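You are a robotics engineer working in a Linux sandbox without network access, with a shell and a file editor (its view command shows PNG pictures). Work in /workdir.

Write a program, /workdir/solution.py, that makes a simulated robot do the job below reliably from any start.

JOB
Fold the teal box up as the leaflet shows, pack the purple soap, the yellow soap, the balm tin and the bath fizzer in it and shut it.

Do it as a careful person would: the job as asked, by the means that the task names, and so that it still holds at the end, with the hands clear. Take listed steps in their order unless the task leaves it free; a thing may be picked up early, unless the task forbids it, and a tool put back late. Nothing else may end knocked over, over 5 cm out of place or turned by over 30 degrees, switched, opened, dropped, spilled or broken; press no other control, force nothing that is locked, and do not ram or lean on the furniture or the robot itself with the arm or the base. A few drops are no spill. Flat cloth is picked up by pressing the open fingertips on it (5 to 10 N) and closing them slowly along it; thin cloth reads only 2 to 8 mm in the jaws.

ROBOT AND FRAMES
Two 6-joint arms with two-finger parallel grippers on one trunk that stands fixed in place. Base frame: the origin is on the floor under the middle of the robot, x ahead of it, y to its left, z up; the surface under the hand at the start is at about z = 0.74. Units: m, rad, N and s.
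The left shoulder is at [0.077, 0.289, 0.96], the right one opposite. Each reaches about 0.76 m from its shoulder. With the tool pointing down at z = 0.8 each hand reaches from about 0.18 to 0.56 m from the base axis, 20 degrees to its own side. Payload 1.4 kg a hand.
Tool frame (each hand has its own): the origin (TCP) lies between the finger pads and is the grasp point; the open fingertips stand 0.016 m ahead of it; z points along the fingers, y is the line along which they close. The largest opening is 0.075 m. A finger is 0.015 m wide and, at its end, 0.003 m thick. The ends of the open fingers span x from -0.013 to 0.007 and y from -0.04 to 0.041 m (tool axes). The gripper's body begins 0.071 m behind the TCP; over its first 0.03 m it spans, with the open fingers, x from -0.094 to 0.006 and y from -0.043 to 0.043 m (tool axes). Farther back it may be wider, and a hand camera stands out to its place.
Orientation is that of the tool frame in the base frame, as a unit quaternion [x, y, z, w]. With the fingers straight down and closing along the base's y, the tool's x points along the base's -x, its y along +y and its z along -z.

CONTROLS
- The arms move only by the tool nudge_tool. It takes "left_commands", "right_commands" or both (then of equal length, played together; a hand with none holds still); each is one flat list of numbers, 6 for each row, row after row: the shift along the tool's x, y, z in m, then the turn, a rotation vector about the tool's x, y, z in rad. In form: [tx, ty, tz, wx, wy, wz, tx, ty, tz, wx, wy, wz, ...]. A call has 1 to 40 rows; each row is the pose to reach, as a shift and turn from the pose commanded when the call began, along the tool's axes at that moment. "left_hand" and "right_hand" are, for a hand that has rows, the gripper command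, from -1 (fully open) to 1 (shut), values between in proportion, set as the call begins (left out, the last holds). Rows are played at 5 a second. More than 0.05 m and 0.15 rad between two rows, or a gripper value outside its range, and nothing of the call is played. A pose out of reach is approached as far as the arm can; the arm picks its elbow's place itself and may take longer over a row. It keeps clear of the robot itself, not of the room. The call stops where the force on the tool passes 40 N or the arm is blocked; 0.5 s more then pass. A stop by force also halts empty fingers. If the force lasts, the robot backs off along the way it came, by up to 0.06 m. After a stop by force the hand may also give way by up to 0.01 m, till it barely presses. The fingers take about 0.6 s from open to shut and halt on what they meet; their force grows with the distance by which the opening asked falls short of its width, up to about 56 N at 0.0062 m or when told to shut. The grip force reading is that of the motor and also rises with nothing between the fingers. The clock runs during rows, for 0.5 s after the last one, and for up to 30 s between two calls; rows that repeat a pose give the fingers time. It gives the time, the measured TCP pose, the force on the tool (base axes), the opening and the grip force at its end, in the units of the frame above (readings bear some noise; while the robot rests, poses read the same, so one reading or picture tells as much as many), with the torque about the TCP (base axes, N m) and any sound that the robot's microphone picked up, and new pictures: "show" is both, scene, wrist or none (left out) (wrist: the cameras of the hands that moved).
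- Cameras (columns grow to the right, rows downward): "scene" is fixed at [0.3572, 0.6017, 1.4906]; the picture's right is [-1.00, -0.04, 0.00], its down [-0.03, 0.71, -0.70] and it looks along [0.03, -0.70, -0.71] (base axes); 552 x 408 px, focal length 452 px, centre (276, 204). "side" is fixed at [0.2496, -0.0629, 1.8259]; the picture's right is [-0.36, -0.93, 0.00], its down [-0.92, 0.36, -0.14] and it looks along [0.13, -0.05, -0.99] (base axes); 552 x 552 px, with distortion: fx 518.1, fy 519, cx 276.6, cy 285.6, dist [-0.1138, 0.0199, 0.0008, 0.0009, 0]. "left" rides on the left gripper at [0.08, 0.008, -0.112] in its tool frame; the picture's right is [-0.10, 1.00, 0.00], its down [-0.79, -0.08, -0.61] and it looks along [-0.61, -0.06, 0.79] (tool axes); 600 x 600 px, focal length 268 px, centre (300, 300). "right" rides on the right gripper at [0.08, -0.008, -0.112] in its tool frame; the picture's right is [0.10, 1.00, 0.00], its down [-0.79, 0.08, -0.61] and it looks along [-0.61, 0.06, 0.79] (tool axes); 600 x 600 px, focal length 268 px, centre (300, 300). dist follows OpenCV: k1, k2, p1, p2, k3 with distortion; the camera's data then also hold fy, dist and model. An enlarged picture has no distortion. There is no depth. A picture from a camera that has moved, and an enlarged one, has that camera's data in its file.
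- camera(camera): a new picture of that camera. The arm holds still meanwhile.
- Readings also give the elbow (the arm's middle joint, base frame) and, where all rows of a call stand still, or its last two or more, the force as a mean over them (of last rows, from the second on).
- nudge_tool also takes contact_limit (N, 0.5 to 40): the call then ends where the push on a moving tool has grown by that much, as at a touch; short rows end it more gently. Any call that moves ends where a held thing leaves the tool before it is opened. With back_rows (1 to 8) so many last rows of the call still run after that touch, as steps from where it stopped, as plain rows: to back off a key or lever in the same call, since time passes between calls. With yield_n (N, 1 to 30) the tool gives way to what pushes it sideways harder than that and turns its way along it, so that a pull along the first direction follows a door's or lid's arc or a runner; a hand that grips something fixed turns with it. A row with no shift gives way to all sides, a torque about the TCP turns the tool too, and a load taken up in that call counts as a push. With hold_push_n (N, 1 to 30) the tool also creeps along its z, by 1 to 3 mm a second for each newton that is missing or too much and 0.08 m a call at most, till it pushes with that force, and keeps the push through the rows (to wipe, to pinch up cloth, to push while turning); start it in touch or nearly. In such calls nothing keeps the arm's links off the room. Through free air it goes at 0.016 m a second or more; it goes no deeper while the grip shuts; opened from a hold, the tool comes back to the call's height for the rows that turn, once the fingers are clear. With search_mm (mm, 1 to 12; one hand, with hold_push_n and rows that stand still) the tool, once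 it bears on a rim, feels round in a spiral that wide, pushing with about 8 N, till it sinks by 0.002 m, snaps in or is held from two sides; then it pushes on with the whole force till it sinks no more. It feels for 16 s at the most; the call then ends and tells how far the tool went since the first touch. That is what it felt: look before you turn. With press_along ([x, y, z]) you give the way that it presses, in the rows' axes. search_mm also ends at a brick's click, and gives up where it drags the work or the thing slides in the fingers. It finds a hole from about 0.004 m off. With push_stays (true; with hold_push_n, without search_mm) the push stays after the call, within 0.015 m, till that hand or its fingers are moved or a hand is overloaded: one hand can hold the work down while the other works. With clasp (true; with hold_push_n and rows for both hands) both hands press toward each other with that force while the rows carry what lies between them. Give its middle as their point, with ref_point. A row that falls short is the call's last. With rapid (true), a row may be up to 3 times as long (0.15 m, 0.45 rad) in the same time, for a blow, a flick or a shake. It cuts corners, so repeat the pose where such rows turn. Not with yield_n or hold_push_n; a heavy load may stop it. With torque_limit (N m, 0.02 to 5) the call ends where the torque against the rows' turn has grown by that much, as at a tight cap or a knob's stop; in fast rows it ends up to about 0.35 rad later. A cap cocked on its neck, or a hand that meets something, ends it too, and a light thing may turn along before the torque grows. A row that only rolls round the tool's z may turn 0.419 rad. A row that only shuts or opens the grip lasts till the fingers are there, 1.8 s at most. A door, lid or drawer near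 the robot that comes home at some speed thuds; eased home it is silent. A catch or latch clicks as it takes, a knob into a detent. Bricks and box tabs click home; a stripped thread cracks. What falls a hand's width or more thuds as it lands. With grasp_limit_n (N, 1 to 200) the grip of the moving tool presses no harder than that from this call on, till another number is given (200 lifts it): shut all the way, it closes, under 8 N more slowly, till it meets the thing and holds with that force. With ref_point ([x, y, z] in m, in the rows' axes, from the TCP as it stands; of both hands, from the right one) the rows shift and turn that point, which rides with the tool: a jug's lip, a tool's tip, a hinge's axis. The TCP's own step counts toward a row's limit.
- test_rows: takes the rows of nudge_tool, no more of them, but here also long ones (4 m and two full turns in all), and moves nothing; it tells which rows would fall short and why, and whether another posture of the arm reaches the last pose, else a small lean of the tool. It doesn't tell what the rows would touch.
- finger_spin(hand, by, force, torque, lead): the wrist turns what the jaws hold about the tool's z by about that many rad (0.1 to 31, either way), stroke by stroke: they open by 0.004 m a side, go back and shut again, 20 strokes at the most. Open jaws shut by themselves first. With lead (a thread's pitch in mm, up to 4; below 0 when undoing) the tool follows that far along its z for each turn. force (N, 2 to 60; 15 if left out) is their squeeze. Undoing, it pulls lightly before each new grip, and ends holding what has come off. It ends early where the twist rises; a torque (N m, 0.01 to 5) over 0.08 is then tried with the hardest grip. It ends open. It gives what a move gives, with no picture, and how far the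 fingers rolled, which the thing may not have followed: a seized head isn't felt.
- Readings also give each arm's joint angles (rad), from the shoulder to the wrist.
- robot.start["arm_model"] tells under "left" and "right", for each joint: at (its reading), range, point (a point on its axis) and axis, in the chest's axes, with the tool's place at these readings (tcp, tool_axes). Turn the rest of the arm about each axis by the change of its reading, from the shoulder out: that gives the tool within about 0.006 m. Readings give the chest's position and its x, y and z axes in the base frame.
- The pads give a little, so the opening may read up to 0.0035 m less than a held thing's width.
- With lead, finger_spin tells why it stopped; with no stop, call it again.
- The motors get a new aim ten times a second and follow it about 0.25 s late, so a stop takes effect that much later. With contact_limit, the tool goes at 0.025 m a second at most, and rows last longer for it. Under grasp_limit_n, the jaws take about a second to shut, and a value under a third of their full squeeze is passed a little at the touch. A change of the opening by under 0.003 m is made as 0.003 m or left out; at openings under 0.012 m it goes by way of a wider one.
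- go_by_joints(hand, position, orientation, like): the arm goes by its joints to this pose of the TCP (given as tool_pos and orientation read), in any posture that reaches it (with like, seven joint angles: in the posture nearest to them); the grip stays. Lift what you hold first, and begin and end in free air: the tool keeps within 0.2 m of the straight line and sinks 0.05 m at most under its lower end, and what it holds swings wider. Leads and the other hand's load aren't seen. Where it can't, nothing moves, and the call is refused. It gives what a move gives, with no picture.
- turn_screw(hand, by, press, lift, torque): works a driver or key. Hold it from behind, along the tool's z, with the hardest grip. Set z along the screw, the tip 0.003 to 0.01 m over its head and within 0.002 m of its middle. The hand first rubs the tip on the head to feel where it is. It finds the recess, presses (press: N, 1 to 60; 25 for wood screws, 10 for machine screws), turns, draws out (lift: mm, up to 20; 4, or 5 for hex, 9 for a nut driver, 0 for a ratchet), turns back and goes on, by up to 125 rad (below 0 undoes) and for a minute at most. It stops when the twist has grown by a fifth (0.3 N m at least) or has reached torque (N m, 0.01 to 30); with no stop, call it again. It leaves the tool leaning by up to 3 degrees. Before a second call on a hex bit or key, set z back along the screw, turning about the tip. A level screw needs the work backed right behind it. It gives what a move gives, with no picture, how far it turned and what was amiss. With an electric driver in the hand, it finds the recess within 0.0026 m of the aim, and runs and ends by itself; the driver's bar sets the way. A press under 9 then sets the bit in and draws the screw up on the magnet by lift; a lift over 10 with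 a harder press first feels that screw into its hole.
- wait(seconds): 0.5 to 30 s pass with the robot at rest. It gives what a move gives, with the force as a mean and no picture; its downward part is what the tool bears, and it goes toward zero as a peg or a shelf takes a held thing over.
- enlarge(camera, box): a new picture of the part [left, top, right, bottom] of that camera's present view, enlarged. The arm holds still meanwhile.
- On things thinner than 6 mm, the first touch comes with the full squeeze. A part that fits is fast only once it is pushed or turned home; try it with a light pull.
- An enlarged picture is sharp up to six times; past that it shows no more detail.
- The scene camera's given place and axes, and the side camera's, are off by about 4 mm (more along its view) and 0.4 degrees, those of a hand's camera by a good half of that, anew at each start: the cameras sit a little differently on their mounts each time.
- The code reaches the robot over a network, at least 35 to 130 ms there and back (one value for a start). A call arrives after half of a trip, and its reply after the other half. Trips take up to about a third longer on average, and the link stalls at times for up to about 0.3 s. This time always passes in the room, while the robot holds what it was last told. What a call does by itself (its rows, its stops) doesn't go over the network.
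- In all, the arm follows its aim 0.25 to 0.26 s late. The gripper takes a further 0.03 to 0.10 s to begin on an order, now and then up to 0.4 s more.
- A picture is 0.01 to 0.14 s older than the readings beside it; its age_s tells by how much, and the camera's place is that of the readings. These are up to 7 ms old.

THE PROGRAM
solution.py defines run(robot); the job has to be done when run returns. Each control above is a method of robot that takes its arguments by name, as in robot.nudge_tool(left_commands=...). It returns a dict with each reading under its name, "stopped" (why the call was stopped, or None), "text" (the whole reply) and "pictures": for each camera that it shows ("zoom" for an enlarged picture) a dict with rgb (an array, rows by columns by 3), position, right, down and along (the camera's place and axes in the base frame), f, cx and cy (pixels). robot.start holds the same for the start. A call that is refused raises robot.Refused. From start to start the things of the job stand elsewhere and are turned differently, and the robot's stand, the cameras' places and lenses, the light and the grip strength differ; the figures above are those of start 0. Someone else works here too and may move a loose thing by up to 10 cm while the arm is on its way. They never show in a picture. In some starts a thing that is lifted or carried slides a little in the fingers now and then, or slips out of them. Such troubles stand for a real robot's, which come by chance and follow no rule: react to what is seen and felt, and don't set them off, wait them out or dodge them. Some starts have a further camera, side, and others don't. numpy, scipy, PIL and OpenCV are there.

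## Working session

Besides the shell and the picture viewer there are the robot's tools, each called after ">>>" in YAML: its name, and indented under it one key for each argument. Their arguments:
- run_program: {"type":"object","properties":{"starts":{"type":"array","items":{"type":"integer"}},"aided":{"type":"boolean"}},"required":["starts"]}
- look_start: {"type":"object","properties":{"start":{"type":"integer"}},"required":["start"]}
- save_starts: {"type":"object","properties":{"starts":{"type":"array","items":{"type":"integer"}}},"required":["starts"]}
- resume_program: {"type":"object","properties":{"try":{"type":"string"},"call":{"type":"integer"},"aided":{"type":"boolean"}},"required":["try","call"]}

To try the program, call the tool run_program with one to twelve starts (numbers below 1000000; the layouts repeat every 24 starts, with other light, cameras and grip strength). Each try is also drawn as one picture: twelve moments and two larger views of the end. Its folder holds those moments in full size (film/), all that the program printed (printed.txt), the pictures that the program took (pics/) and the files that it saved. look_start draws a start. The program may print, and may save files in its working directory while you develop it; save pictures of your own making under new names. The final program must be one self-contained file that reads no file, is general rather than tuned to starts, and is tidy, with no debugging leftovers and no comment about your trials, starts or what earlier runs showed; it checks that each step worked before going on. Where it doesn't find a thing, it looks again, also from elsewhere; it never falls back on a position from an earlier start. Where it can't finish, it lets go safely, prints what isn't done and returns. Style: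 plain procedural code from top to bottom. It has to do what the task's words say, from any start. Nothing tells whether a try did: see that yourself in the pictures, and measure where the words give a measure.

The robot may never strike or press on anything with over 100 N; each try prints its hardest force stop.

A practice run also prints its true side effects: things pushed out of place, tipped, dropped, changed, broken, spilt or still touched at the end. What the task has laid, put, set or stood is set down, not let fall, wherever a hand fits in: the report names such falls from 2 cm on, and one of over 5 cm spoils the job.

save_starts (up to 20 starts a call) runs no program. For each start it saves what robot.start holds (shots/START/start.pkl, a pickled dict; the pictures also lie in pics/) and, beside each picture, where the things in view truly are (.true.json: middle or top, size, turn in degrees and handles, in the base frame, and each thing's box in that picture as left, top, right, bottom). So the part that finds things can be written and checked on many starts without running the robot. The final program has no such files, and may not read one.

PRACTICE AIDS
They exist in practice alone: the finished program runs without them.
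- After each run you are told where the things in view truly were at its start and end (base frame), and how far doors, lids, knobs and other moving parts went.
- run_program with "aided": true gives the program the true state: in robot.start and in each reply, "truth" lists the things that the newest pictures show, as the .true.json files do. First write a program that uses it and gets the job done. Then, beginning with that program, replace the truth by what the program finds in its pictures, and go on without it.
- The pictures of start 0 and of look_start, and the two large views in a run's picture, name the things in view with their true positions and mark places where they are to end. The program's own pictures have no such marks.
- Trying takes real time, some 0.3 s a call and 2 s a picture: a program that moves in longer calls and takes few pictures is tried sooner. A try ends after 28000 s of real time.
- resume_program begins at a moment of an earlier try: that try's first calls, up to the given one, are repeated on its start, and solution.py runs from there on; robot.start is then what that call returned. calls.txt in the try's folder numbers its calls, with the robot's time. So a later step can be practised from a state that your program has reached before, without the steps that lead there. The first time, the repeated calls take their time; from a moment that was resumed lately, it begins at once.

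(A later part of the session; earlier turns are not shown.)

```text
start 182: the program ran to its end; ended at 1017 s after 750 calls; force stops 0; side effects: none; picture: runs/173_start182/film.png
truly, at the start (base frame, m): teal box middle [0.529, 0.013, 0.741], turned 72.0 degrees; purple soap middle [0.451, 0.296, 0.751], turned -144.0 degrees; teal box inside top [0.527, 0.014, 0.743], turned 72.0 degrees; yellow soap middle [0.291, -0.194, 0.751], turned 176.0 degrees; balm tin middle [0.581, 0.203, 0.75], turned -158.0 degrees; bath fizzer middle [0.497, -0.196, 0.752], turned 80.0 degrees; teal box left back ear middle [0.401, -0.063, 0.741], turned to 0.0 degrees (shut 90.0, open 0.0); teal box left lid wing middle [0.312, -0.024, 0.741], turned to 0.0 degrees (shut 90.0, open 0.0); teal box left side middle [0.493, -0.094, 0.741], turned to 0.0 degrees (shut 90.0, open 0.0); teal box back wall middle [0.436, 0.044, 0.741], turned to -0.0 degrees (shut 90.0, open 0.0); teal box left front ear middle [0.589, -0.126, 0.741], turned to -0.0 degrees (shut 90.0, open 0.0); teal box lid middle [0.348, 0.074, 0.741], turned to 0.0 degrees (shut 90.0, open 0.0); teal box lid flap middle [0.263, 0.101, 0.741], turned to 0.0 degrees (shut 90.0, open 0.0); teal box front wall middle [0.622, -0.018, 0.741], turned to -0.0 degrees (shut 90.0, open 0.0); teal box wall top middle [0.646, -0.025, 0.741], turned to -0.0 degrees (shut 90.0, open 0.0); teal box right back ear middle [0.472, 0.151, 0.741], turned to 0.0 degrees (shut 90.0, open 0.0)
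truly, at the end (base frame, m): teal box middle [0.367, -0.076, 0.741], turned -1.0 degrees; purple soap middle [0.331, -0.04, 0.754], turned 177.0 degrees; teal box inside top [0.367, -0.074, 0.743], turned -1.0 degrees; yellow soap middle [0.327, -0.092, 0.754], turned 179.0 degrees; bath fizzer middle [0.404, -0.096, 0.755], turned 4.0 degrees; teal box wall top middle [0.365, -0.149, 0.785], turned to 85.2 degrees (shut 90.0, open 0.0); teal box left front ear middle [0.301, -0.148, 0.763], turned to 89.5 degrees (shut 90.0, open 0.0); teal box lid middle [0.367, -0.068, 0.784], turned to 93.5 degrees (shut 90.0, open 0.0); teal box lid flap middle [0.366, -0.141, 0.766], turned to 86.0 degrees (shut 90.0, open 0.0); teal box left lid wing middle [0.281, -0.069, 0.767], turned to 91.1 degrees (shut 90.0, open 0.0); teal box inner wall middle [0.366, -0.145, 0.764], turned to 93.8 degrees (shut 90.0, open 0.0); teal box front wall middle [0.365, -0.152, 0.763], turned to 89.3 degrees (shut 90.0, open 0.0); teal box left side middle [0.275, -0.074, 0.763], turned to 89.2 degrees (shut 90.0, open 0.0); teal box right front ear middle [0.43, -0.15, 0.763], turned to 89.5 degrees (shut 90.0, open 0.0); teal box left back ear middle [0.301, -0.001, 0.763], turned to 89.3 degrees (shut 90.0, open 0.0); teal box back wall middle [0.369, 0.002, 0.763], turned to 87.1 degrees (shut 90.0, open 0.0)
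truly, parts that move: teal box left back ear turns from 90 (shut) to 0 (open) degrees: 0 at the start, -5 to 147.9 on the way, 89.3 at the end; teal box left lid wing turns from 90 (shut) to 0 (open) degrees: 0 at the start, 0 to 155.2 on the way, 91.1 at the end; teal box left side turns from 90 (shut) to 0 (open) degrees: 0 at the start, 0 to 136.8 on the way, 89.2 at the end; teal box back wall turns from 90 (shut) to 0 (open) degrees: -0 at the start, -1 to 90.7 on the way, 87.1 at the end; teal box left front ear turns from 90 (shut) to 0 (open) degrees: -0 at the start, -5 to 140.2 on the way, 89.5 at the end; teal box lid turns from 90 (shut) to 0 (open) degrees: 0 at the start, -0.6 to 93.5 on the way, 93.5 at the end; teal box lid flap turns from 90 (shut) to 0 (open) degrees: 0 at the start, -20.1 to 106.1 on the way, 86 at the end; teal box front wall turns from 90 (shut) to 0 (open) degrees: -0 at the start, -0 to 90.6 on the way, 89.3 at the end

start 183: the program ran to its end; ended at 1061 s after 798 calls; force stops 0; side effects: none; picture: runs/173_start183/film.png
truly, at the start (base frame, m): teal box middle [0.306, -0.084, 0.741], turned -82.0 degrees; purple soap middle [0.371, 0.194, 0.751], turned -121.0 degrees; teal box inside top [0.307, -0.084, 0.743], turned -82.0 degrees; yellow soap middle [0.324, -0.295, 0.751], turned 60.0 degrees; balm tin middle [0.416, 0.28, 0.75], turned 32.0 degrees; bath fizzer middle [0.266, -0.441, 0.752], turned 140.0 degrees; teal box left side middle [0.289, 0.028, 0.741], turned to 0.0 degrees (shut 90.0, open 0.0); teal box left front ear middle [0.19, 0.013, 0.741], turned to -0.0 degrees (shut 90.0, open 0.0); teal box left back ear middle [0.386, 0.042, 0.741], turned to 0.0 degrees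 (shut 90.0, open 0.0); teal box right side middle [0.322, -0.196, 0.741], turned to 0.0 degrees (shut 90.0, open 0.0); teal box front wall middle [0.208, -0.099, 0.741], turned to -0.0 degrees (shut 90.0, open 0.0); teal box right back ear middle [0.419, -0.182, 0.741], turned to 0.0 degrees (shut 90.0, open 0.0); teal box right front ear middle [0.223, -0.211, 0.741], turned to -0.0 degrees (shut 90.0, open 0.0); teal box wall top middle [0.184, -0.102, 0.741], turned to -0.0 degrees (shut 90.0, open 0.0); teal box back wall middle [0.403, -0.07, 0.741], turned to -0.0 degrees (shut 90.0, open 0.0); teal box inner wall middle [0.16, -0.106, 0.741], turned to 0.0 degrees (shut 90.0, open 0.0)
truly, at the end (base frame, m): teal box middle [0.365, -0.071, 0.741], turned -1.0 degrees; purple soap middle [0.324, -0.035, 0.754], turned 179.0 degrees; teal box inside top [0.365, -0.069, 0.743], turned -1.0 degrees; yellow soap middle [0.326, -0.088, 0.754], turned -2.0 degrees; balm tin middle [0.406, -0.033, 0.753], turned 35.0 degrees; bath fizzer middle [0.402, -0.091, 0.755], turned -118.0 degrees; teal box wall top middle [0.365, -0.145, 0.785], turned to 84.4 degrees (shut 90.0, open 0.0); teal box left front ear middle [0.3, -0.144, 0.763], turned to 89.5 degrees (shut 90.0, open 0.0); teal box lid middle [0.365, -0.064, 0.784], turned to 93.2 degrees (shut 90.0, open 0.0); teal box lid flap middle [0.365, -0.137, 0.766], turned to 86.4 degrees (shut 90.0, open 0.0); teal box left lid wing middle [0.279, -0.066, 0.767], turned to 91.4 degrees (shut 90.0, open 0.0); teal box inner wall middle [0.365, -0.141, 0.764], turned to 94.6 degrees (shut 90.0, open 0.0); teal box front wall middle [0.365, -0.148, 0.763], turned to 89.3 degrees (shut 90.0, open 0.0); teal box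 left side middle [0.274, -0.07, 0.763], turned to 89.2 degrees (shut 90.0, open 0.0); teal box left back ear middle [0.299, 0.003, 0.763], turned to 89.3 degrees (shut 90.0, open 0.0); teal box back wall middle [0.366, 0.006, 0.763], turned to 87.4 degrees (shut 90.0, open 0.0)
truly, parts that move: teal box left side turns from 90 (shut) to 0 (open) degrees: 0 at the start, 0 to 136.7 on the way, 89.2 at the end; teal box left front ear turns from 90 (shut) to 0 (open) degrees: -0 at the start, -4.7 to 145.1 on the way, 89.5 at the end; teal box left back ear turns from 90 (shut) to 0 (open) degrees: 0 at the start, -4.7 to 147.7 on the way, 89.3 at the end; teal box right side turns from 90 (shut) to 0 (open) degrees: 0 at the start, 0 to 136.5 on the way, 89.2 at the end; teal box front wall turns from 90 (shut) to 0 (open) degrees: -0 at the start, -0 to 92 on the way, 89.3 at the end; teal box right back ear turns from 90 (shut) to 0 (open) degrees: 0 at the start, -4.4 to 149.2 on the way, 89.4 at the end; teal box right front ear turns from 90 (shut) to 0 (open) degrees: -0 at the start, -4.4 to 149.3 on the way, 89.5 at the end; teal box wall top turns from 90 (shut) to 0 (open) degrees: -0 at the start, -0 to 99 on the way, 84.4 at the end

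start 184: the program ran to its end; ended at 892 s after 635 calls; force stops 0; side effects: gift box front is still touched; gift box inner is still touched; picture: runs/173_start184/film.png
truly, at the start (base frame, m): teal box middle [0.45, -0.14, 0.741], turned -100.0 degrees; purple soap middle [0.57, 0.192, 0.751], turned 80.0 degrees; teal box inside top [0.452, -0.14, 0.743], turned -100.0 degrees; yellow soap middle [0.459, -0.355, 0.751], turned -158.0 degrees; balm tin middle [0.474, 0.092, 0.75], turned -99.0 degrees; bath fizzer middle [0.45, -0.506, 0.752], turned 76.0 degrees; teal box right front ear middle [0.331, -0.233, 0.741], turned to -0.0 degrees (shut 90.0, open 0.0); teal box right side middle [0.43, -0.251, 0.741], turned to 0.0 degrees (shut 90.0, open 0.0); teal box right back ear middle [0.526, -0.268, 0.741], turned to 0.0 degrees (shut 90.0, open 0.0); teal box front wall middle [0.353, -0.122, 0.741], turned to -0.0 degrees (shut 90.0, open 0.0); teal box wall top middle [0.329, -0.118, 0.741], turned to -0.0 degrees (shut 90.0, open 0.0); teal box inner wall middle [0.305, -0.114, 0.741], turned to 0.0 degrees (shut 90.0, open 0.0); teal box back wall middle [0.547, -0.157, 0.741], turned to -0.0 degrees (shut 90.0, open 0.0); teal box right lid wing middle [0.623, -0.275, 0.741], turned to 0.0 degrees (shut 90.0, open 0.0); teal box left front ear middle [0.371, -0.011, 0.741], turned to -0.0 degrees (shut 90.0, open 0.0); teal box left side middle [0.47, -0.028, 0.741], turned to 0.0 degrees (shut 90.0, open 0.0)
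truly, at the end (base frame, m): teal box middle [0.413, -0.017, 0.741], turned 18.0 degrees; purple soap middle [0.362, 0.005, 0.754], turned -163.0 degrees; teal box inside top [0.412, -0.015, 0.743], turned 18.0 degrees; yellow soap middle [0.379, -0.045, 0.754], turned -162.0 degrees; balm tin middle [0.439, 0.032, 0.753], turned -73.0 degrees; bath fizzer middle [0.454, -0.023, 0.755], turned -166.0 degrees; teal box wall top middle [0.435, -0.086, 0.785], turned to 86.0 degrees (shut 90.0, open 0.0); teal box left front ear middle [0.374, -0.106, 0.763], turned to 89.9 degrees (shut 90.0, open 0.0); teal box inner wall middle [0.435, -0.083, 0.764], turned to 94.6 degrees (shut 90.0, open 0.0); teal box front wall middle [0.437, -0.089, 0.763], turned to 90.5 degrees (shut 90.0, open 0.0); teal box left side middle [0.326, -0.045, 0.763], turned to 89.2 degrees (shut 90.0, open 0.0); teal box right front ear middle [0.497, -0.066, 0.763], turned to 89.9 degrees (shut 90.0, open 0.0); teal box left lid wing middle [0.282, 0.105, 0.829], turned to 93.3 degrees (shut 90.0, open 0.0); teal box lid middle [0.362, 0.14, 0.815], turned to -0.1 degrees (shut 90.0, open 0.0); teal box right side middle [0.5, 0.012, 0.763], turned to 89.2 degrees (shut 90.0, open 0.0); teal box left back ear middle [0.325, 0.034, 0.763], turned to 84.7 degrees (shut 90.0, open 0.0)
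truly, parts that move: teal box right front ear turns from 90 (shut) to 0 (open) degrees: -0 at the start, -2.5 to 149.5 on the way, 89.9 at the end; teal box right side turns from 90 (shut) to 0 (open) degrees: 0 at the start, 0 to 135.6 on the way, 89.2 at the end; teal box right back ear turns from 90 (shut) to 0 (open) degrees: 0 at the start, -2.5 to 146.3 on the way, 84.4 at the end; teal box front wall turns from 90 (shut) to 0 (open) degrees: -0 at the start, -0 to 91.1 on the way, 90.5 at the end; teal box wall top turns from 90 (shut) to 0 (open) degrees: -0 at the start, -0 to 99 on the way, 86 at the end; teal box inner wall turns from 90 (shut) to 0 (open) degrees: 0 at the start, 0 to 109.2 on the way, 94.6 at the end; teal box back wall turns from 90 (shut) to 0 (open) degrees: -0 at the start, -1.2 to 49.7 on the way, 39.7 at the end; teal box right lid wing turns from 90 (shut) to 0 (open) degrees: 0 at the start, 0 to 0.1 on the way, 0.1 at the end

start 185: the program ran to its end; ended at 1070 s after 788 calls; force stops 0; side effects: none; picture: runs/173_start185/film.png
truly, at the start (base frame, m): teal box middle [0.331, -0.127, 0.741], turned -67.0 degrees; purple soap middle [0.245, 0.113, 0.751], turned -143.0 degrees; teal box inside top [0.333, -0.127, 0.743], turned -67.0 degrees; yellow soap middle [0.316, -0.412, 0.751], turned -83.0 degrees; balm tin middle [0.395, 0.201, 0.75], turned -34.0 degrees; bath fizzer middle [0.465, -0.37, 0.752], turned -128.0 degrees; teal box left side middle [0.287, -0.023, 0.741], turned to 0.0 degrees (shut 90.0, open 0.0); teal box left front ear middle [0.195, -0.062, 0.741], turned to -0.0 degrees (shut 90.0, open 0.0); teal box left back ear middle [0.377, 0.015, 0.741], turned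 to 0.0 degrees (shut 90.0, open 0.0); teal box right front ear middle [0.283, -0.27, 0.741], turned to -0.0 degrees (shut 90.0, open 0.0); teal box wall top middle [0.218, -0.175, 0.741], turned to -0.0 degrees (shut 90.0, open 0.0); teal box right side middle [0.375, -0.231, 0.741], turned to 0.0 degrees (shut 90.0, open 0.0); teal box inner wall middle [0.195, -0.185, 0.741], turned to -0.0 degrees (shut 90.0, open 0.0); teal box front wall middle [0.241, -0.166, 0.741], turned to -0.0 degrees (shut 90.0, open 0.0); teal box back wall middle [0.422, -0.089, 0.741], turned to -0.0 degrees (shut 90.0, open 0.0); teal box left lid wing middle [0.47, 0.043, 0.741], turned to 0.0 degrees (shut 90.0, open 0.0)
truly, at the end (base frame, m): teal box middle [0.364, -0.076, 0.741], turned 0.0 degrees; purple soap middle [0.325, -0.037, 0.754], turned 179.0 degrees; teal box inside top [0.364, -0.074, 0.743], turned 0.0 degrees; yellow soap middle [0.321, -0.092, 0.754], turned -1.0 degrees; balm tin middle [0.407, -0.034, 0.753], turned -31.0 degrees; bath fizzer middle [0.399, -0.094, 0.755], turned -45.0 degrees; teal box wall top middle [0.363, -0.149, 0.785], turned to 82.2 degrees (shut 90.0, open 0.0); teal box left front ear middle [0.299, -0.149, 0.763], turned to 89.5 degrees (shut 90.0, open 0.0); teal box lid middle [0.364, -0.069, 0.784], turned to 93.3 degrees (shut 90.0, open 0.0); teal box lid flap middle [0.363, -0.141, 0.766], turned to 86.2 degrees (shut 90.0, open 0.0); teal box left lid wing middle [0.277, -0.071, 0.768], turned to 91.6 degrees (shut 90.0, open 0.0); teal box inner wall middle [0.363, -0.146, 0.764], turned to 96.8 degrees (shut 90.0, open 0.0); teal box front wall middle [0.363, -0.153, 0.763], turned to 89.4 degrees (shut 90.0, open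 0.0); teal box left side middle [0.272, -0.076, 0.763], turned to 89.2 degrees (shut 90.0, open 0.0); teal box left back ear middle [0.296, -0.002, 0.763], turned to 89.3 degrees (shut 90.0, open 0.0); teal box back wall middle [0.364, 0.002, 0.763], turned to 87.1 degrees (shut 90.0, open 0.0)
truly, parts that move: teal box left side turns from 90 (shut) to 0 (open) degrees: 0 at the start, 0 to 136.2 on the way, 89.2 at the end; teal box left front ear turns from 90 (shut) to 0 (open) degrees: -0 at the start, -3.8 to 142.6 on the way, 89.5 at the end; teal box left back ear turns from 90 (shut) to 0 (open) degrees: 0 at the start, -3.7 to 146.1 on the way, 89.3 at the end; teal box right front ear turns from 90 (shut) to 0 (open) degrees: -0 at the start, -2.6 to 152.4 on the way, 89.5 at the end; teal box wall top turns from 90 (shut) to 0 (open) degrees: -0 at the start, -0 to 98.2 on the way, 82.2 at the end; teal box right side turns from 90 (shut) to 0 (open) degrees: 0 at the start, 0 to 135.6 on the way, 89.2 at the end; teal box inner wall turns from 90 (shut) to 0 (open) degrees: -0 at the start, -0 to 109 on the way, 96.8 at the end; teal box front wall turns from 90 (shut) to 0 (open) degrees: -0 at the start, -0 to 91.3 on the way, 89.4 at the end

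start 186: the program ran to its end; ended at 962 s after 684 calls; force stops 1, the hardest at 40 N; side effects: none; picture: runs/173_start186/film.png
truly, at the start (base frame, m): teal box middle [0.351, 0.087, 0.741], turned -81.0 degrees; purple soap middle [0.411, 0.443, 0.751], turned -5.0 degrees; teal box inside top [0.352, 0.087, 0.743], turned -81.0 degrees; yellow soap middle [0.31, -0.097, 0.751], turned -9.0 degrees; balm tin middle [0.385, 0.37, 0.75], turned 179.0 degrees; bath fizzer middle [0.446, -0.19, 0.752], turned 85.0 degrees; teal box right front ear middle [0.27, -0.041, 0.741], turned to -0.0 degrees (shut 90.0, open 0.0); teal box right side middle [0.369, -0.025, 0.741], turned to 0.0 degrees (shut 90.0, open 0.0); teal box front wall middle [0.254, 0.071, 0.741], turned to -0.0 degrees (shut 90.0, open 0.0); teal box wall top middle [0.229, 0.067, 0.741], turned to -0.0 degrees (shut 90.0, open 0.0); teal box inner wall middle [0.205, 0.063, 0.741], turned to 0.0 degrees (shut 90.0, open 0.0); teal box left side middle [0.332, 0.198, 0.741], turned to 0.0 degrees (shut 90.0, open 0.0); teal box left back ear middle [0.428, 0.214, 0.741], turned to 0.0 degrees (shut 90.0, open 0.0); teal box left front ear middle [0.233, 0.182, 0.741], turned to -0.0 degrees (shut 90.0, open 0.0); teal box right back ear middle [0.465, -0.008, 0.741], turned to 0.0 degrees (shut 90.0, open 0.0); teal box back wall middle [0.448, 0.103, 0.741], turned to -0.0 degrees (shut 90.0, open 0.0)
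truly, at the end (base frame, m): teal box middle [0.365, -0.072, 0.741], turned -1.0 degrees; purple soap middle [0.326, -0.033, 0.754], turned -3.0 degrees; teal box inside top [0.365, -0.07, 0.743], turned -1.0 degrees; yellow soap middle [0.323, -0.087, 0.754], turned -2.0 degrees; balm tin middle [0.401, -0.032, 0.753], turned 145.0 degrees; bath fizzer middle [0.401, -0.088, 0.755], turned 28.0 degrees; teal box wall top middle [0.363, -0.146, 0.785], turned to 84.5 degrees (shut 90.0, open 0.0); teal box left front ear middle [0.299, -0.144, 0.763], turned to 89.5 degrees (shut 90.0, open 0.0); teal box lid middle [0.365, -0.065, 0.783], turned to 93.9 degrees (shut 90.0, open 0.0); teal box inner wall middle [0.363, -0.142, 0.764], turned to 94.5 degrees (shut 90.0, open 0.0); teal box lid flap middle [0.364, -0.138, 0.764], turned to 85.7 degrees (shut 90.0, open 0.0); teal box front wall middle [0.363, -0.149, 0.763], turned to 89.3 degrees (shut 90.0, open 0.0); teal box left lid wing middle [0.278, -0.066, 0.766], turned to 90.9 degrees (shut 90.0, open 0.0); teal box left side middle [0.273, -0.07, 0.763], turned to 89.3 degrees (shut 90.0, open 0.0); teal box right front ear middle [0.428, -0.147, 0.763], turned to 89.5 degrees (shut 90.0, open 0.0); teal box left back ear middle [0.299, 0.003, 0.763], turned to 89.3 degrees (shut 90.0, open 0.0)
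truly, parts that move: teal box right front ear turns from 90 (shut) to 0 (open) degrees: -0 at the start, -2.7 to 149 on the way, 89.5 at the end; teal box right side turns from 90 (shut) to 0 (open) degrees: 0 at the start, 0 to 135.7 on the way, 89.3 at the end; teal box front wall turns from 90 (shut) to 0 (open) degrees: -0 at the start, -0 to 92 on the way, 89.3 at the end; teal box wall top turns from 90 (shut) to 0 (open) degrees: -0 at the start, -0 to 98.4 on the way, 84.5 at the end; teal box inner wall turns from 90 (shut) to 0 (open) degrees: 0 at the start, 0 to 109 on the way, 94.5 at the end; teal box left side turns from 90 (shut) to 0 (open) degrees: 0 at the start, 0 to 136.7 on the way, 89.3 at the end; teal box left back ear turns from 90 (shut) to 0 (open) degrees: 0 at the start, -4.7 to 145.2 on the way, 89.3 at the end; teal box left front ear turns from 90 (shut) to 0 (open) degrees: -0 at the start, -4.7 to 146.4 on the way, 89.5 at the end

start 187: the program ran to its end; ended at 969 s after 714 calls; force stops 0; side effects: none; picture: runs/173_start187/film.png
truly, at the start (base frame, m): teal box middle [0.441, 0.034, 0.741], turned -71.0 degrees; purple soap middle [0.308, 0.28, 0.751], turned -89.0 degrees; teal box inside top [0.442, 0.035, 0.743], turned -71.0 degrees; yellow soap middle [0.349, -0.216, 0.751], turned 142.0 degrees; balm tin middle [0.487, 0.28, 0.75], turned 23.0 degrees; bath fizzer middle [0.456, -0.193, 0.752], turned 118.0 degrees; teal box left side middle [0.404, 0.141, 0.741], turned to 0.0 degrees (shut 90.0, open 0.0); teal box left front ear middle [0.309, 0.109, 0.741], turned to -0.0 degrees (shut 90.0, open 0.0); teal box left back ear middle [0.497, 0.173, 0.741], turned to 0.0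 degrees (shut 90.0, open 0.0); teal box front wall middle [0.348, 0.002, 0.741], turned to -0.0 degrees (shut 90.0, open 0.0); teal box wall top middle [0.324, -0.006, 0.741], turned to -0.0 degrees (shut 90.0, open 0.0); teal box inner wall middle [0.301, -0.014, 0.741], turned to 0.0 degrees (shut 90.0, open 0.0); teal box back wall middle [0.534, 0.066, 0.741], turned to -0.0 degrees (shut 90.0, open 0.0); teal box left lid wing middle [0.591, 0.195, 0.741], turned to 0.0 degrees (shut 90.0, open 0.0); teal box lid middle [0.622, 0.096, 0.741], turned to 0.0 degrees (shut 90.0, open 0.0); teal box right front ear middle [0.383, -0.105, 0.741], turned to -0.0 degrees (shut 90.0, open 0.0)
truly, at the end (base frame, m): teal box middle [0.366, -0.072, 0.741], turned -1.0 degrees; purple soap middle [0.328, -0.033, 0.754], turned -2.0 degrees; teal box inside top [0.366, -0.071, 0.743], turned -1.0 degrees; yellow soap middle [0.326, -0.087, 0.754], turned 178.0 degrees; balm tin middle [0.404, -0.03, 0.753], turned 33.0 degrees; teal box wall top middle [0.364, -0.146, 0.785], turned to 84.7 degrees (shut 90.0, open 0.0); teal box left front ear middle [0.3, -0.145, 0.763], turned to 89.5 degrees (shut 90.0, open 0.0); teal box lid middle [0.366, -0.066, 0.783], turned to 92.3 degrees (shut 90.0, open 0.0); teal box lid flap middle [0.365, -0.138, 0.765], turned to 87.5 degrees (shut 90.0, open 0.0); teal box left lid wing middle [0.279, -0.067, 0.767], turned to 90.0 degrees (shut 90.0, open 0.0); teal box inner wall middle [0.365, -0.142, 0.764], turned to 94.3 degrees (shut 90.0, open 0.0); teal box front wall middle [0.364, -0.149, 0.763], turned to 89.3 degrees (shut 90.0, open 0.0); teal box left side middle [0.274, -0.071, 0.763], turned to 89.2 degrees (shut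 90.0, open 0.0); teal box left back ear middle [0.3, 0.002, 0.763], turned to 89.4 degrees (shut 90.0, open 0.0); teal box back wall middle [0.367, 0.005, 0.763], turned to 88.5 degrees (shut 90.0, open 0.0); teal box right lid wing middle [0.452, -0.07, 0.767], turned to 91.8 degrees (shut 90.0, open 0.0)
truly, parts that move: teal box left side turns from 90 (shut) to 0 (open) degrees: 0 at the start, 0 to 136.7 on the way, 89.2 at the end; teal box left front ear turns from 90 (shut) to 0 (open) degrees: -0 at the start, -4.9 to 142.1 on the way, 89.5 at the end; teal box left back ear turns from 90 (shut) to 0 (open) degrees: 0 at the start, -4.9 to 146.8 on the way, 89.4 at the end; teal box front wall turns from 90 (shut) to 0 (open) degrees: -0 at the start, -0 to 91.4 on the way, 89.3 at the end; teal box wall top turns from 90 (shut) to 0 (open) degrees: -0 at the start, -0 to 98.2 on the way, 84.7 at the end; teal box inner wall turns from 90 (shut) to 0 (open) degrees: 0 at the start, 0 to 108.9 on the way, 94.3 at the end; teal box back wall turns from 90 (shut) to 0 (open) degrees: -0 at the start, -1.1 to 90.7 on the way, 88.5 at the end; teal box left lid wing turns from 90 (shut) to 0 (open) degrees: 0 at the start, 0 to 150.5 on the way, 90 at the end

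start 188: the program ran to its end; ended at 1063 s after 749 calls; force stops 0; side effects: none; picture: runs/173_start188/film.png
truly, at the start (base frame, m): teal box middle [0.357, -0.078, 0.741], turned -95.0 degrees; purple soap middle [0.263, 0.134, 0.751], turned 87.0 degrees; teal box inside top [0.359, -0.078, 0.743], turned -95.0 degrees; yellow soap middle [0.457, -0.253, 0.751], turned -81.0 degrees; balm tin middle [0.486, 0.136, 0.75], turned -172.0 degrees; bath fizzer middle [0.549, -0.286, 0.752], turned -144.0 degrees; teal box left front ear middle [0.266, 0.044, 0.741], turned to -0.0 degrees (shut 90.0, open 0.0); teal box right side middle [0.347, -0.19, 0.741], turned to 0.0 degrees (shut 90.0, open 0.0); teal box right front ear middle [0.247, -0.182, 0.741], turned to -0.0 degrees (shut 90.0, open 0.0); teal box left side middle [0.366, 0.035, 0.741], turned to 0.0 degrees (shut 90.0, open 0.0); teal box right back ear middle [0.445, -0.198, 0.741], turned to 0.0 degrees (shut 90.0, open 0.0); teal box front wall middle [0.259, -0.069, 0.741], turned to -0.0 degrees (shut 90.0, open 0.0); teal box wall top middle [0.234, -0.067, 0.741], turned to -0.0 degrees (shut 90.0, open 0.0); teal box inner wall middle [0.21, -0.065, 0.741], turned to 0.0 degrees (shut 90.0, open 0.0); teal box back wall middle [0.455, -0.086, 0.741], turned to -0.0 degrees (shut 90.0, open 0.0); teal box left back ear middle [0.464, 0.027, 0.741], turned to 0.0 degrees (shut 90.0, open 0.0)
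truly, at the end (base frame, m): teal box middle [0.366, -0.071, 0.741], turned 0.0 degrees; purple soap middle [0.326, -0.035, 0.754], turned 179.0 degrees; teal box inside top [0.366, -0.069, 0.743], turned 0.0 degrees; yellow soap middle [0.322, -0.088, 0.754], turned 0.0 degrees; balm tin middle [0.405, -0.032, 0.753], turned -144.0 degrees; bath fizzer middle [0.401, -0.09, 0.755], turned 139.0 degrees; teal box wall top middle [0.366, -0.145, 0.785], turned to 85.9 degrees (shut 90.0, open 0.0); teal box left front ear middle [0.301, -0.144, 0.763], turned to 89.5 degrees (shut 90.0, open 0.0); teal box lid middle [0.366, -0.064, 0.784], turned to 93.4 degrees (shut 90.0, open 0.0); teal box lid flap middle [0.366, -0.136, 0.766], turned to 86.1 degrees (shut 90.0, open 0.0); teal box left lid wing middle [0.279, -0.066, 0.767], turned to 90.9 degrees (shut 90.0, open 0.0); teal box inner wall middle [0.366, -0.141, 0.764], turned to 93.1 degrees (shut 90.0, open 0.0); teal box front wall middle [0.366, -0.148, 0.763], turned to 89.3 degrees (shut 90.0, open 0.0); teal box left side middle [0.274, -0.071, 0.763], turned to 89.2 degrees (shut 90.0, open 0.0); teal box left back ear middle [0.299, 0.003, 0.763], turned to 89.3 degrees (shut 90.0, open 0.0); teal box back wall middle [0.366, 0.007, 0.763], turned to 87.1 degrees (shut 90.0, open 0.0)
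truly, parts that move: teal box left front ear turns from 90 (shut) to 0 (open) degrees: -0 at the start, -3 to 144.5 on the way, 89.5 at the end; teal box right side turns from 90 (shut) to 0 (open) degrees: 0 at the start, 0 to 135.6 on the way, 89.2 at the end; teal box right front ear turns from 90 (shut) to 0 (open) degrees: -0 at the start, -2.6 to 153.7 on the way, 89.5 at the end; teal box left side turns from 90 (shut) to 0 (open) degrees: 0 at the start, 0 to 135.8 on the way, 89.2 at the end; teal box right back ear turns from 90 (shut) to 0 (open) degrees: 0 at the start, -2.6 to 146.1 on the way, 89.3 at the end; teal box front wall turns from 90 (shut) to 0 (open) degrees: -0 at the start, -0 to 90.6 on the way, 89.3 at the end; teal box wall top turns from 90 (shut) to 0 (open) degrees: -0 at the start, -0 to 98.1 on the way, 85.9 at the end; teal box inner wall turns from 90 (shut) to 0 (open) degrees: 0 at the start, 0 to 109.5 on the way, 93.1 at the end

start 189: the program ran to its end; ended at 756 s after 576 calls; force stops 0; side effects: gift box front is still touched; gift box inner is still touched; gift box lid is still touched; gift box flap is still touched; picture: runs/173_start189/film.png
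truly, at the start (base frame, m): teal box middle [0.323, 0.097, 0.741], turned -52.0 degrees; purple soap middle [0.249, 0.316, 0.751], turned 91.0 degrees; teal box inside top [0.325, 0.098, 0.743], turned -52.0 degrees; yellow soap middle [0.478, -0.157, 0.751], turned -135.0 degrees; balm tin middle [0.454, 0.442, 0.75], turned -12.0 degrees; bath fizzer middle [0.372, -0.169, 0.752], turned -153.0 degrees; teal box wall top middle [0.226, 0.021, 0.741], turned to -0.0 degrees (shut 90.0, open 0.0); teal box front wall middle [0.246, 0.036, 0.741], turned to -0.0 degrees (shut 90.0, open 0.0); teal box right front ear middle [0.314, -0.054, 0.741], turned to -0.0 degrees (shut 90.0, open 0.0); teal box inner wall middle [0.207, 0.006, 0.741], turned to 0.0 degrees (shut 90.0, open 0.0); teal box right side middle [0.393, 0.008, 0.741], turned to 0.0 degrees (shut 90.0, open 0.0); teal box left front ear middle [0.175, 0.124, 0.741], turned to -0.0 degrees (shut 90.0, open 0.0); teal box left back ear middle [0.33, 0.246, 0.741], turned to 0.0 degrees (shut 90.0, open 0.0); teal box left side middle [0.253, 0.186, 0.741], turned to 0.0 degrees (shut 90.0, open 0.0); teal box left lid wing middle [0.412, 0.298, 0.741], turned to 0.0 degrees (shut 90.0, open 0.0); teal box back wall middle [0.4, 0.158, 0.741], turned to -0.0 degrees (shut 90.0, open 0.0)
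truly, at the end (base frame, m): teal box middle [0.365, -0.059, 0.741], turned 0.0 degrees; purple soap middle [0.325, -0.018, 0.754], turned -1.0 degrees; teal box inside top [0.365, -0.057, 0.743], turned 0.0 degrees; yellow soap middle [0.325, -0.072, 0.754], turned 179.0 degrees; balm tin middle [0.406, -0.015, 0.753], turned -35.0 degrees; bath fizzer middle [0.401, -0.075, 0.755], turned -160.0 degrees; teal box lid flap middle [0.365, -0.019, 0.94], turned to 17.9 degrees (shut 90.0, open 0.0); teal box wall top middle [0.365, -0.131, 0.785], turned to 85.7 degrees (shut 90.0, open 0.0); teal box inner wall middle [0.365, -0.129, 0.764], turned to 94.9 degrees (shut 90.0, open 0.0); teal box front wall middle [0.365, -0.135, 0.763], turned to 90.6 degrees (shut 90.0, open 0.0); teal box left front ear middle [0.301, -0.132, 0.763], turned to 90.0 degrees (shut 90.0, open 0.0); teal box lid middle [0.365, 0.003, 0.855], turned to 10.9 degrees (shut 90.0, open 0.0); teal box right front ear middle [0.43, -0.132, 0.763], turned to 90.0 degrees (shut 90.0, open 0.0); teal box left side middle [0.273, -0.059, 0.763], turned to 89.1 degrees (shut 90.0, open 0.0); teal box left lid wing middle [0.262, 0.002, 0.857], turned to 0.3 degrees (shut 90.0, open 0.0); teal box right lid wing middle [0.468, 0.003, 0.857], turned to 0.1 degrees (shut 90.0, open 0.0)
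truly, parts that move: teal box wall top turns from 90 (shut) to 0 (open) degrees: -0 at the start, -0 to 99.2 on the way, 85.7 at the end; teal box front wall turns from 90 (shut) to 0 (open) degrees: -0 at the start, -0 to 91.4 on the way, 90.6 at the end; teal box right front ear turns from 90 (shut) to 0 (open) degrees: -0 at the start, -2.8 to 150.1 on the way, 90 at the end; teal box inner wall turns from 90 (shut) to 0 (open) degrees: 0 at the start, 0 to 109.2 on the way, 94.9 at the end; teal box right side turns from 90 (shut) to 0 (open) degrees: 0 at the start, 0 to 135.7 on the way, 89.1 at the end; teal box left front ear turns from 90 (shut) to 0 (open) degrees: -0 at the start, -5.2 to 144.7 on the way, 90 at the end; teal box left back ear turns from 90 (shut) to 0 (open) degrees: 0 at the start, -5.2 to 147 on the way, 85.1 at the end; teal box left side turns from 90 (shut) to 0 (open) degrees: 0 at the start, 0 to 136.9 on the way, 89.1 at the end

start 190: the program ran to its end; ended at 1024 s after 746 calls; force stops 0; side effects: gift box front is still touched; gift box inner is still touched; picture: runs/173_start190/film.png
truly, at the start (base frame, m): teal box middle [0.493, -0.039, 0.741], turned 95.0 degrees; purple soap middle [0.308, 0.168, 0.751], turned -86.0 degrees; teal box inside top [0.491, -0.04, 0.743], turned 95.0 degrees; yellow soap middle [0.3, -0.373, 0.751], turned 18.0 degrees; balm tin middle [0.232, 0.152, 0.75], turned -123.0 degrees; bath fizzer middle [0.563, -0.273, 0.752], turned 70.0 degrees; teal box right lid wing middle [0.291, 0.047, 0.741], turned to 0.0 degrees (shut 90.0, open 0.0); teal box left lid wing middle [0.309, -0.159, 0.741], turned to 0.0 degrees (shut 90.0, open 0.0); teal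 box right back ear middle [0.386, 0.065, 0.741], turned to 0.0 degrees (shut 90.0, open 0.0); teal box left back ear middle [0.406, -0.16, 0.741], turned to 0.0 degrees (shut 90.0, open 0.0); teal box lid middle [0.303, -0.056, 0.741], turned to 0.0 degrees (shut 90.0, open 0.0); teal box right side middle [0.483, 0.073, 0.741], turned to 0.0 degrees (shut 90.0, open 0.0); teal box back wall middle [0.395, -0.048, 0.741], turned to -0.0 degrees (shut 90.0, open 0.0); teal box left side middle [0.503, -0.152, 0.741], turned to 0.0 degrees (shut 90.0, open 0.0); teal box lid flap middle [0.214, -0.064, 0.741], turned to 0.0 degrees (shut 90.0, open 0.0); teal box right front ear middle [0.583, 0.082, 0.741], turned to -0.0 degrees (shut 90.0, open 0.0)
truly, at the end (base frame, m): teal box middle [0.365, -0.029, 0.741], turned 31.0 degrees; purple soap middle [0.311, -0.017, 0.754], turned 29.0 degrees; teal box inside top [0.364, -0.027, 0.743], turned 31.0 degrees; yellow soap middle [0.339, -0.066, 0.754], turned 30.0 degrees; balm tin middle [0.379, 0.027, 0.753], turned -92.0 degrees; bath fizzer middle [0.404, -0.028, 0.755], turned -159.0 degrees; teal box wall top middle [0.403, -0.091, 0.785], turned to 83.4 degrees (shut 90.0, open 0.0); teal box inner wall middle [0.402, -0.089, 0.764], turned to 97.2 degrees (shut 90.0, open 0.0); teal box front wall middle [0.405, -0.094, 0.763], turned to 90.4 degrees (shut 90.0, open 0.0); teal box left front ear middle [0.348, -0.125, 0.763], turned to 89.8 degrees (shut 90.0, open 0.0); teal box right lid wing middle [0.362, 0.15, 0.831], turned to 75.2 degrees (shut 90.0, open 0.0); teal box left side middle [0.287, -0.077, 0.763], turned to 89.1 degrees (shut 90.0, open 0.0); teal box right front ear middle [0.459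, -0.058, 0.763], turned to 89.8 degrees (shut 90.0, open 0.0); teal box lid middle [0.28, 0.11, 0.817], turned to 0.2 degrees (shut 90.0, open 0.0); teal box right side middle [0.444, 0.019, 0.763], turned to 89.1 degrees (shut 90.0, open 0.0); teal box lid flap middle [0.245, 0.167, 0.875], turned to -2.8 degrees (shut 90.0, open 0.0)
truly, parts that move: teal box right lid wing turns from 90 (shut) to 0 (open) degrees: 0 at the start, -0.1 to 155.2 on the way, 75.2 at the end; teal box left lid wing turns from 90 (shut) to 0 (open) degrees: 0 at the start, 0 to 155 on the way, 91.1 at the end; teal box right back ear turns from 90 (shut) to 0 (open) degrees: 0 at the start, -3.6 to 149 on the way, 85.9 at the end; teal box left back ear turns from 90 (shut) to 0 (open) degrees: 0 at the start, -3.4 to 146.7 on the way, 84.8 at the end; teal box lid turns from 90 (shut) to 0 (open) degrees: 0 at the start, -1.2 to 12.8 on the way, 0.2 at the end; teal box right side turns from 90 (shut) to 0 (open) degrees: 0 at the start, 0 to 136.1 on the way, 89.1 at the end; teal box back wall turns from 90 (shut) to 0 (open) degrees: -0 at the start, -1 to 49.7 on the way, 40.9 at the end; teal box left side turns from 90 (shut) to 0 (open) degrees: 0 at the start, 0 to 136 on the way, 89.1 at the end
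```

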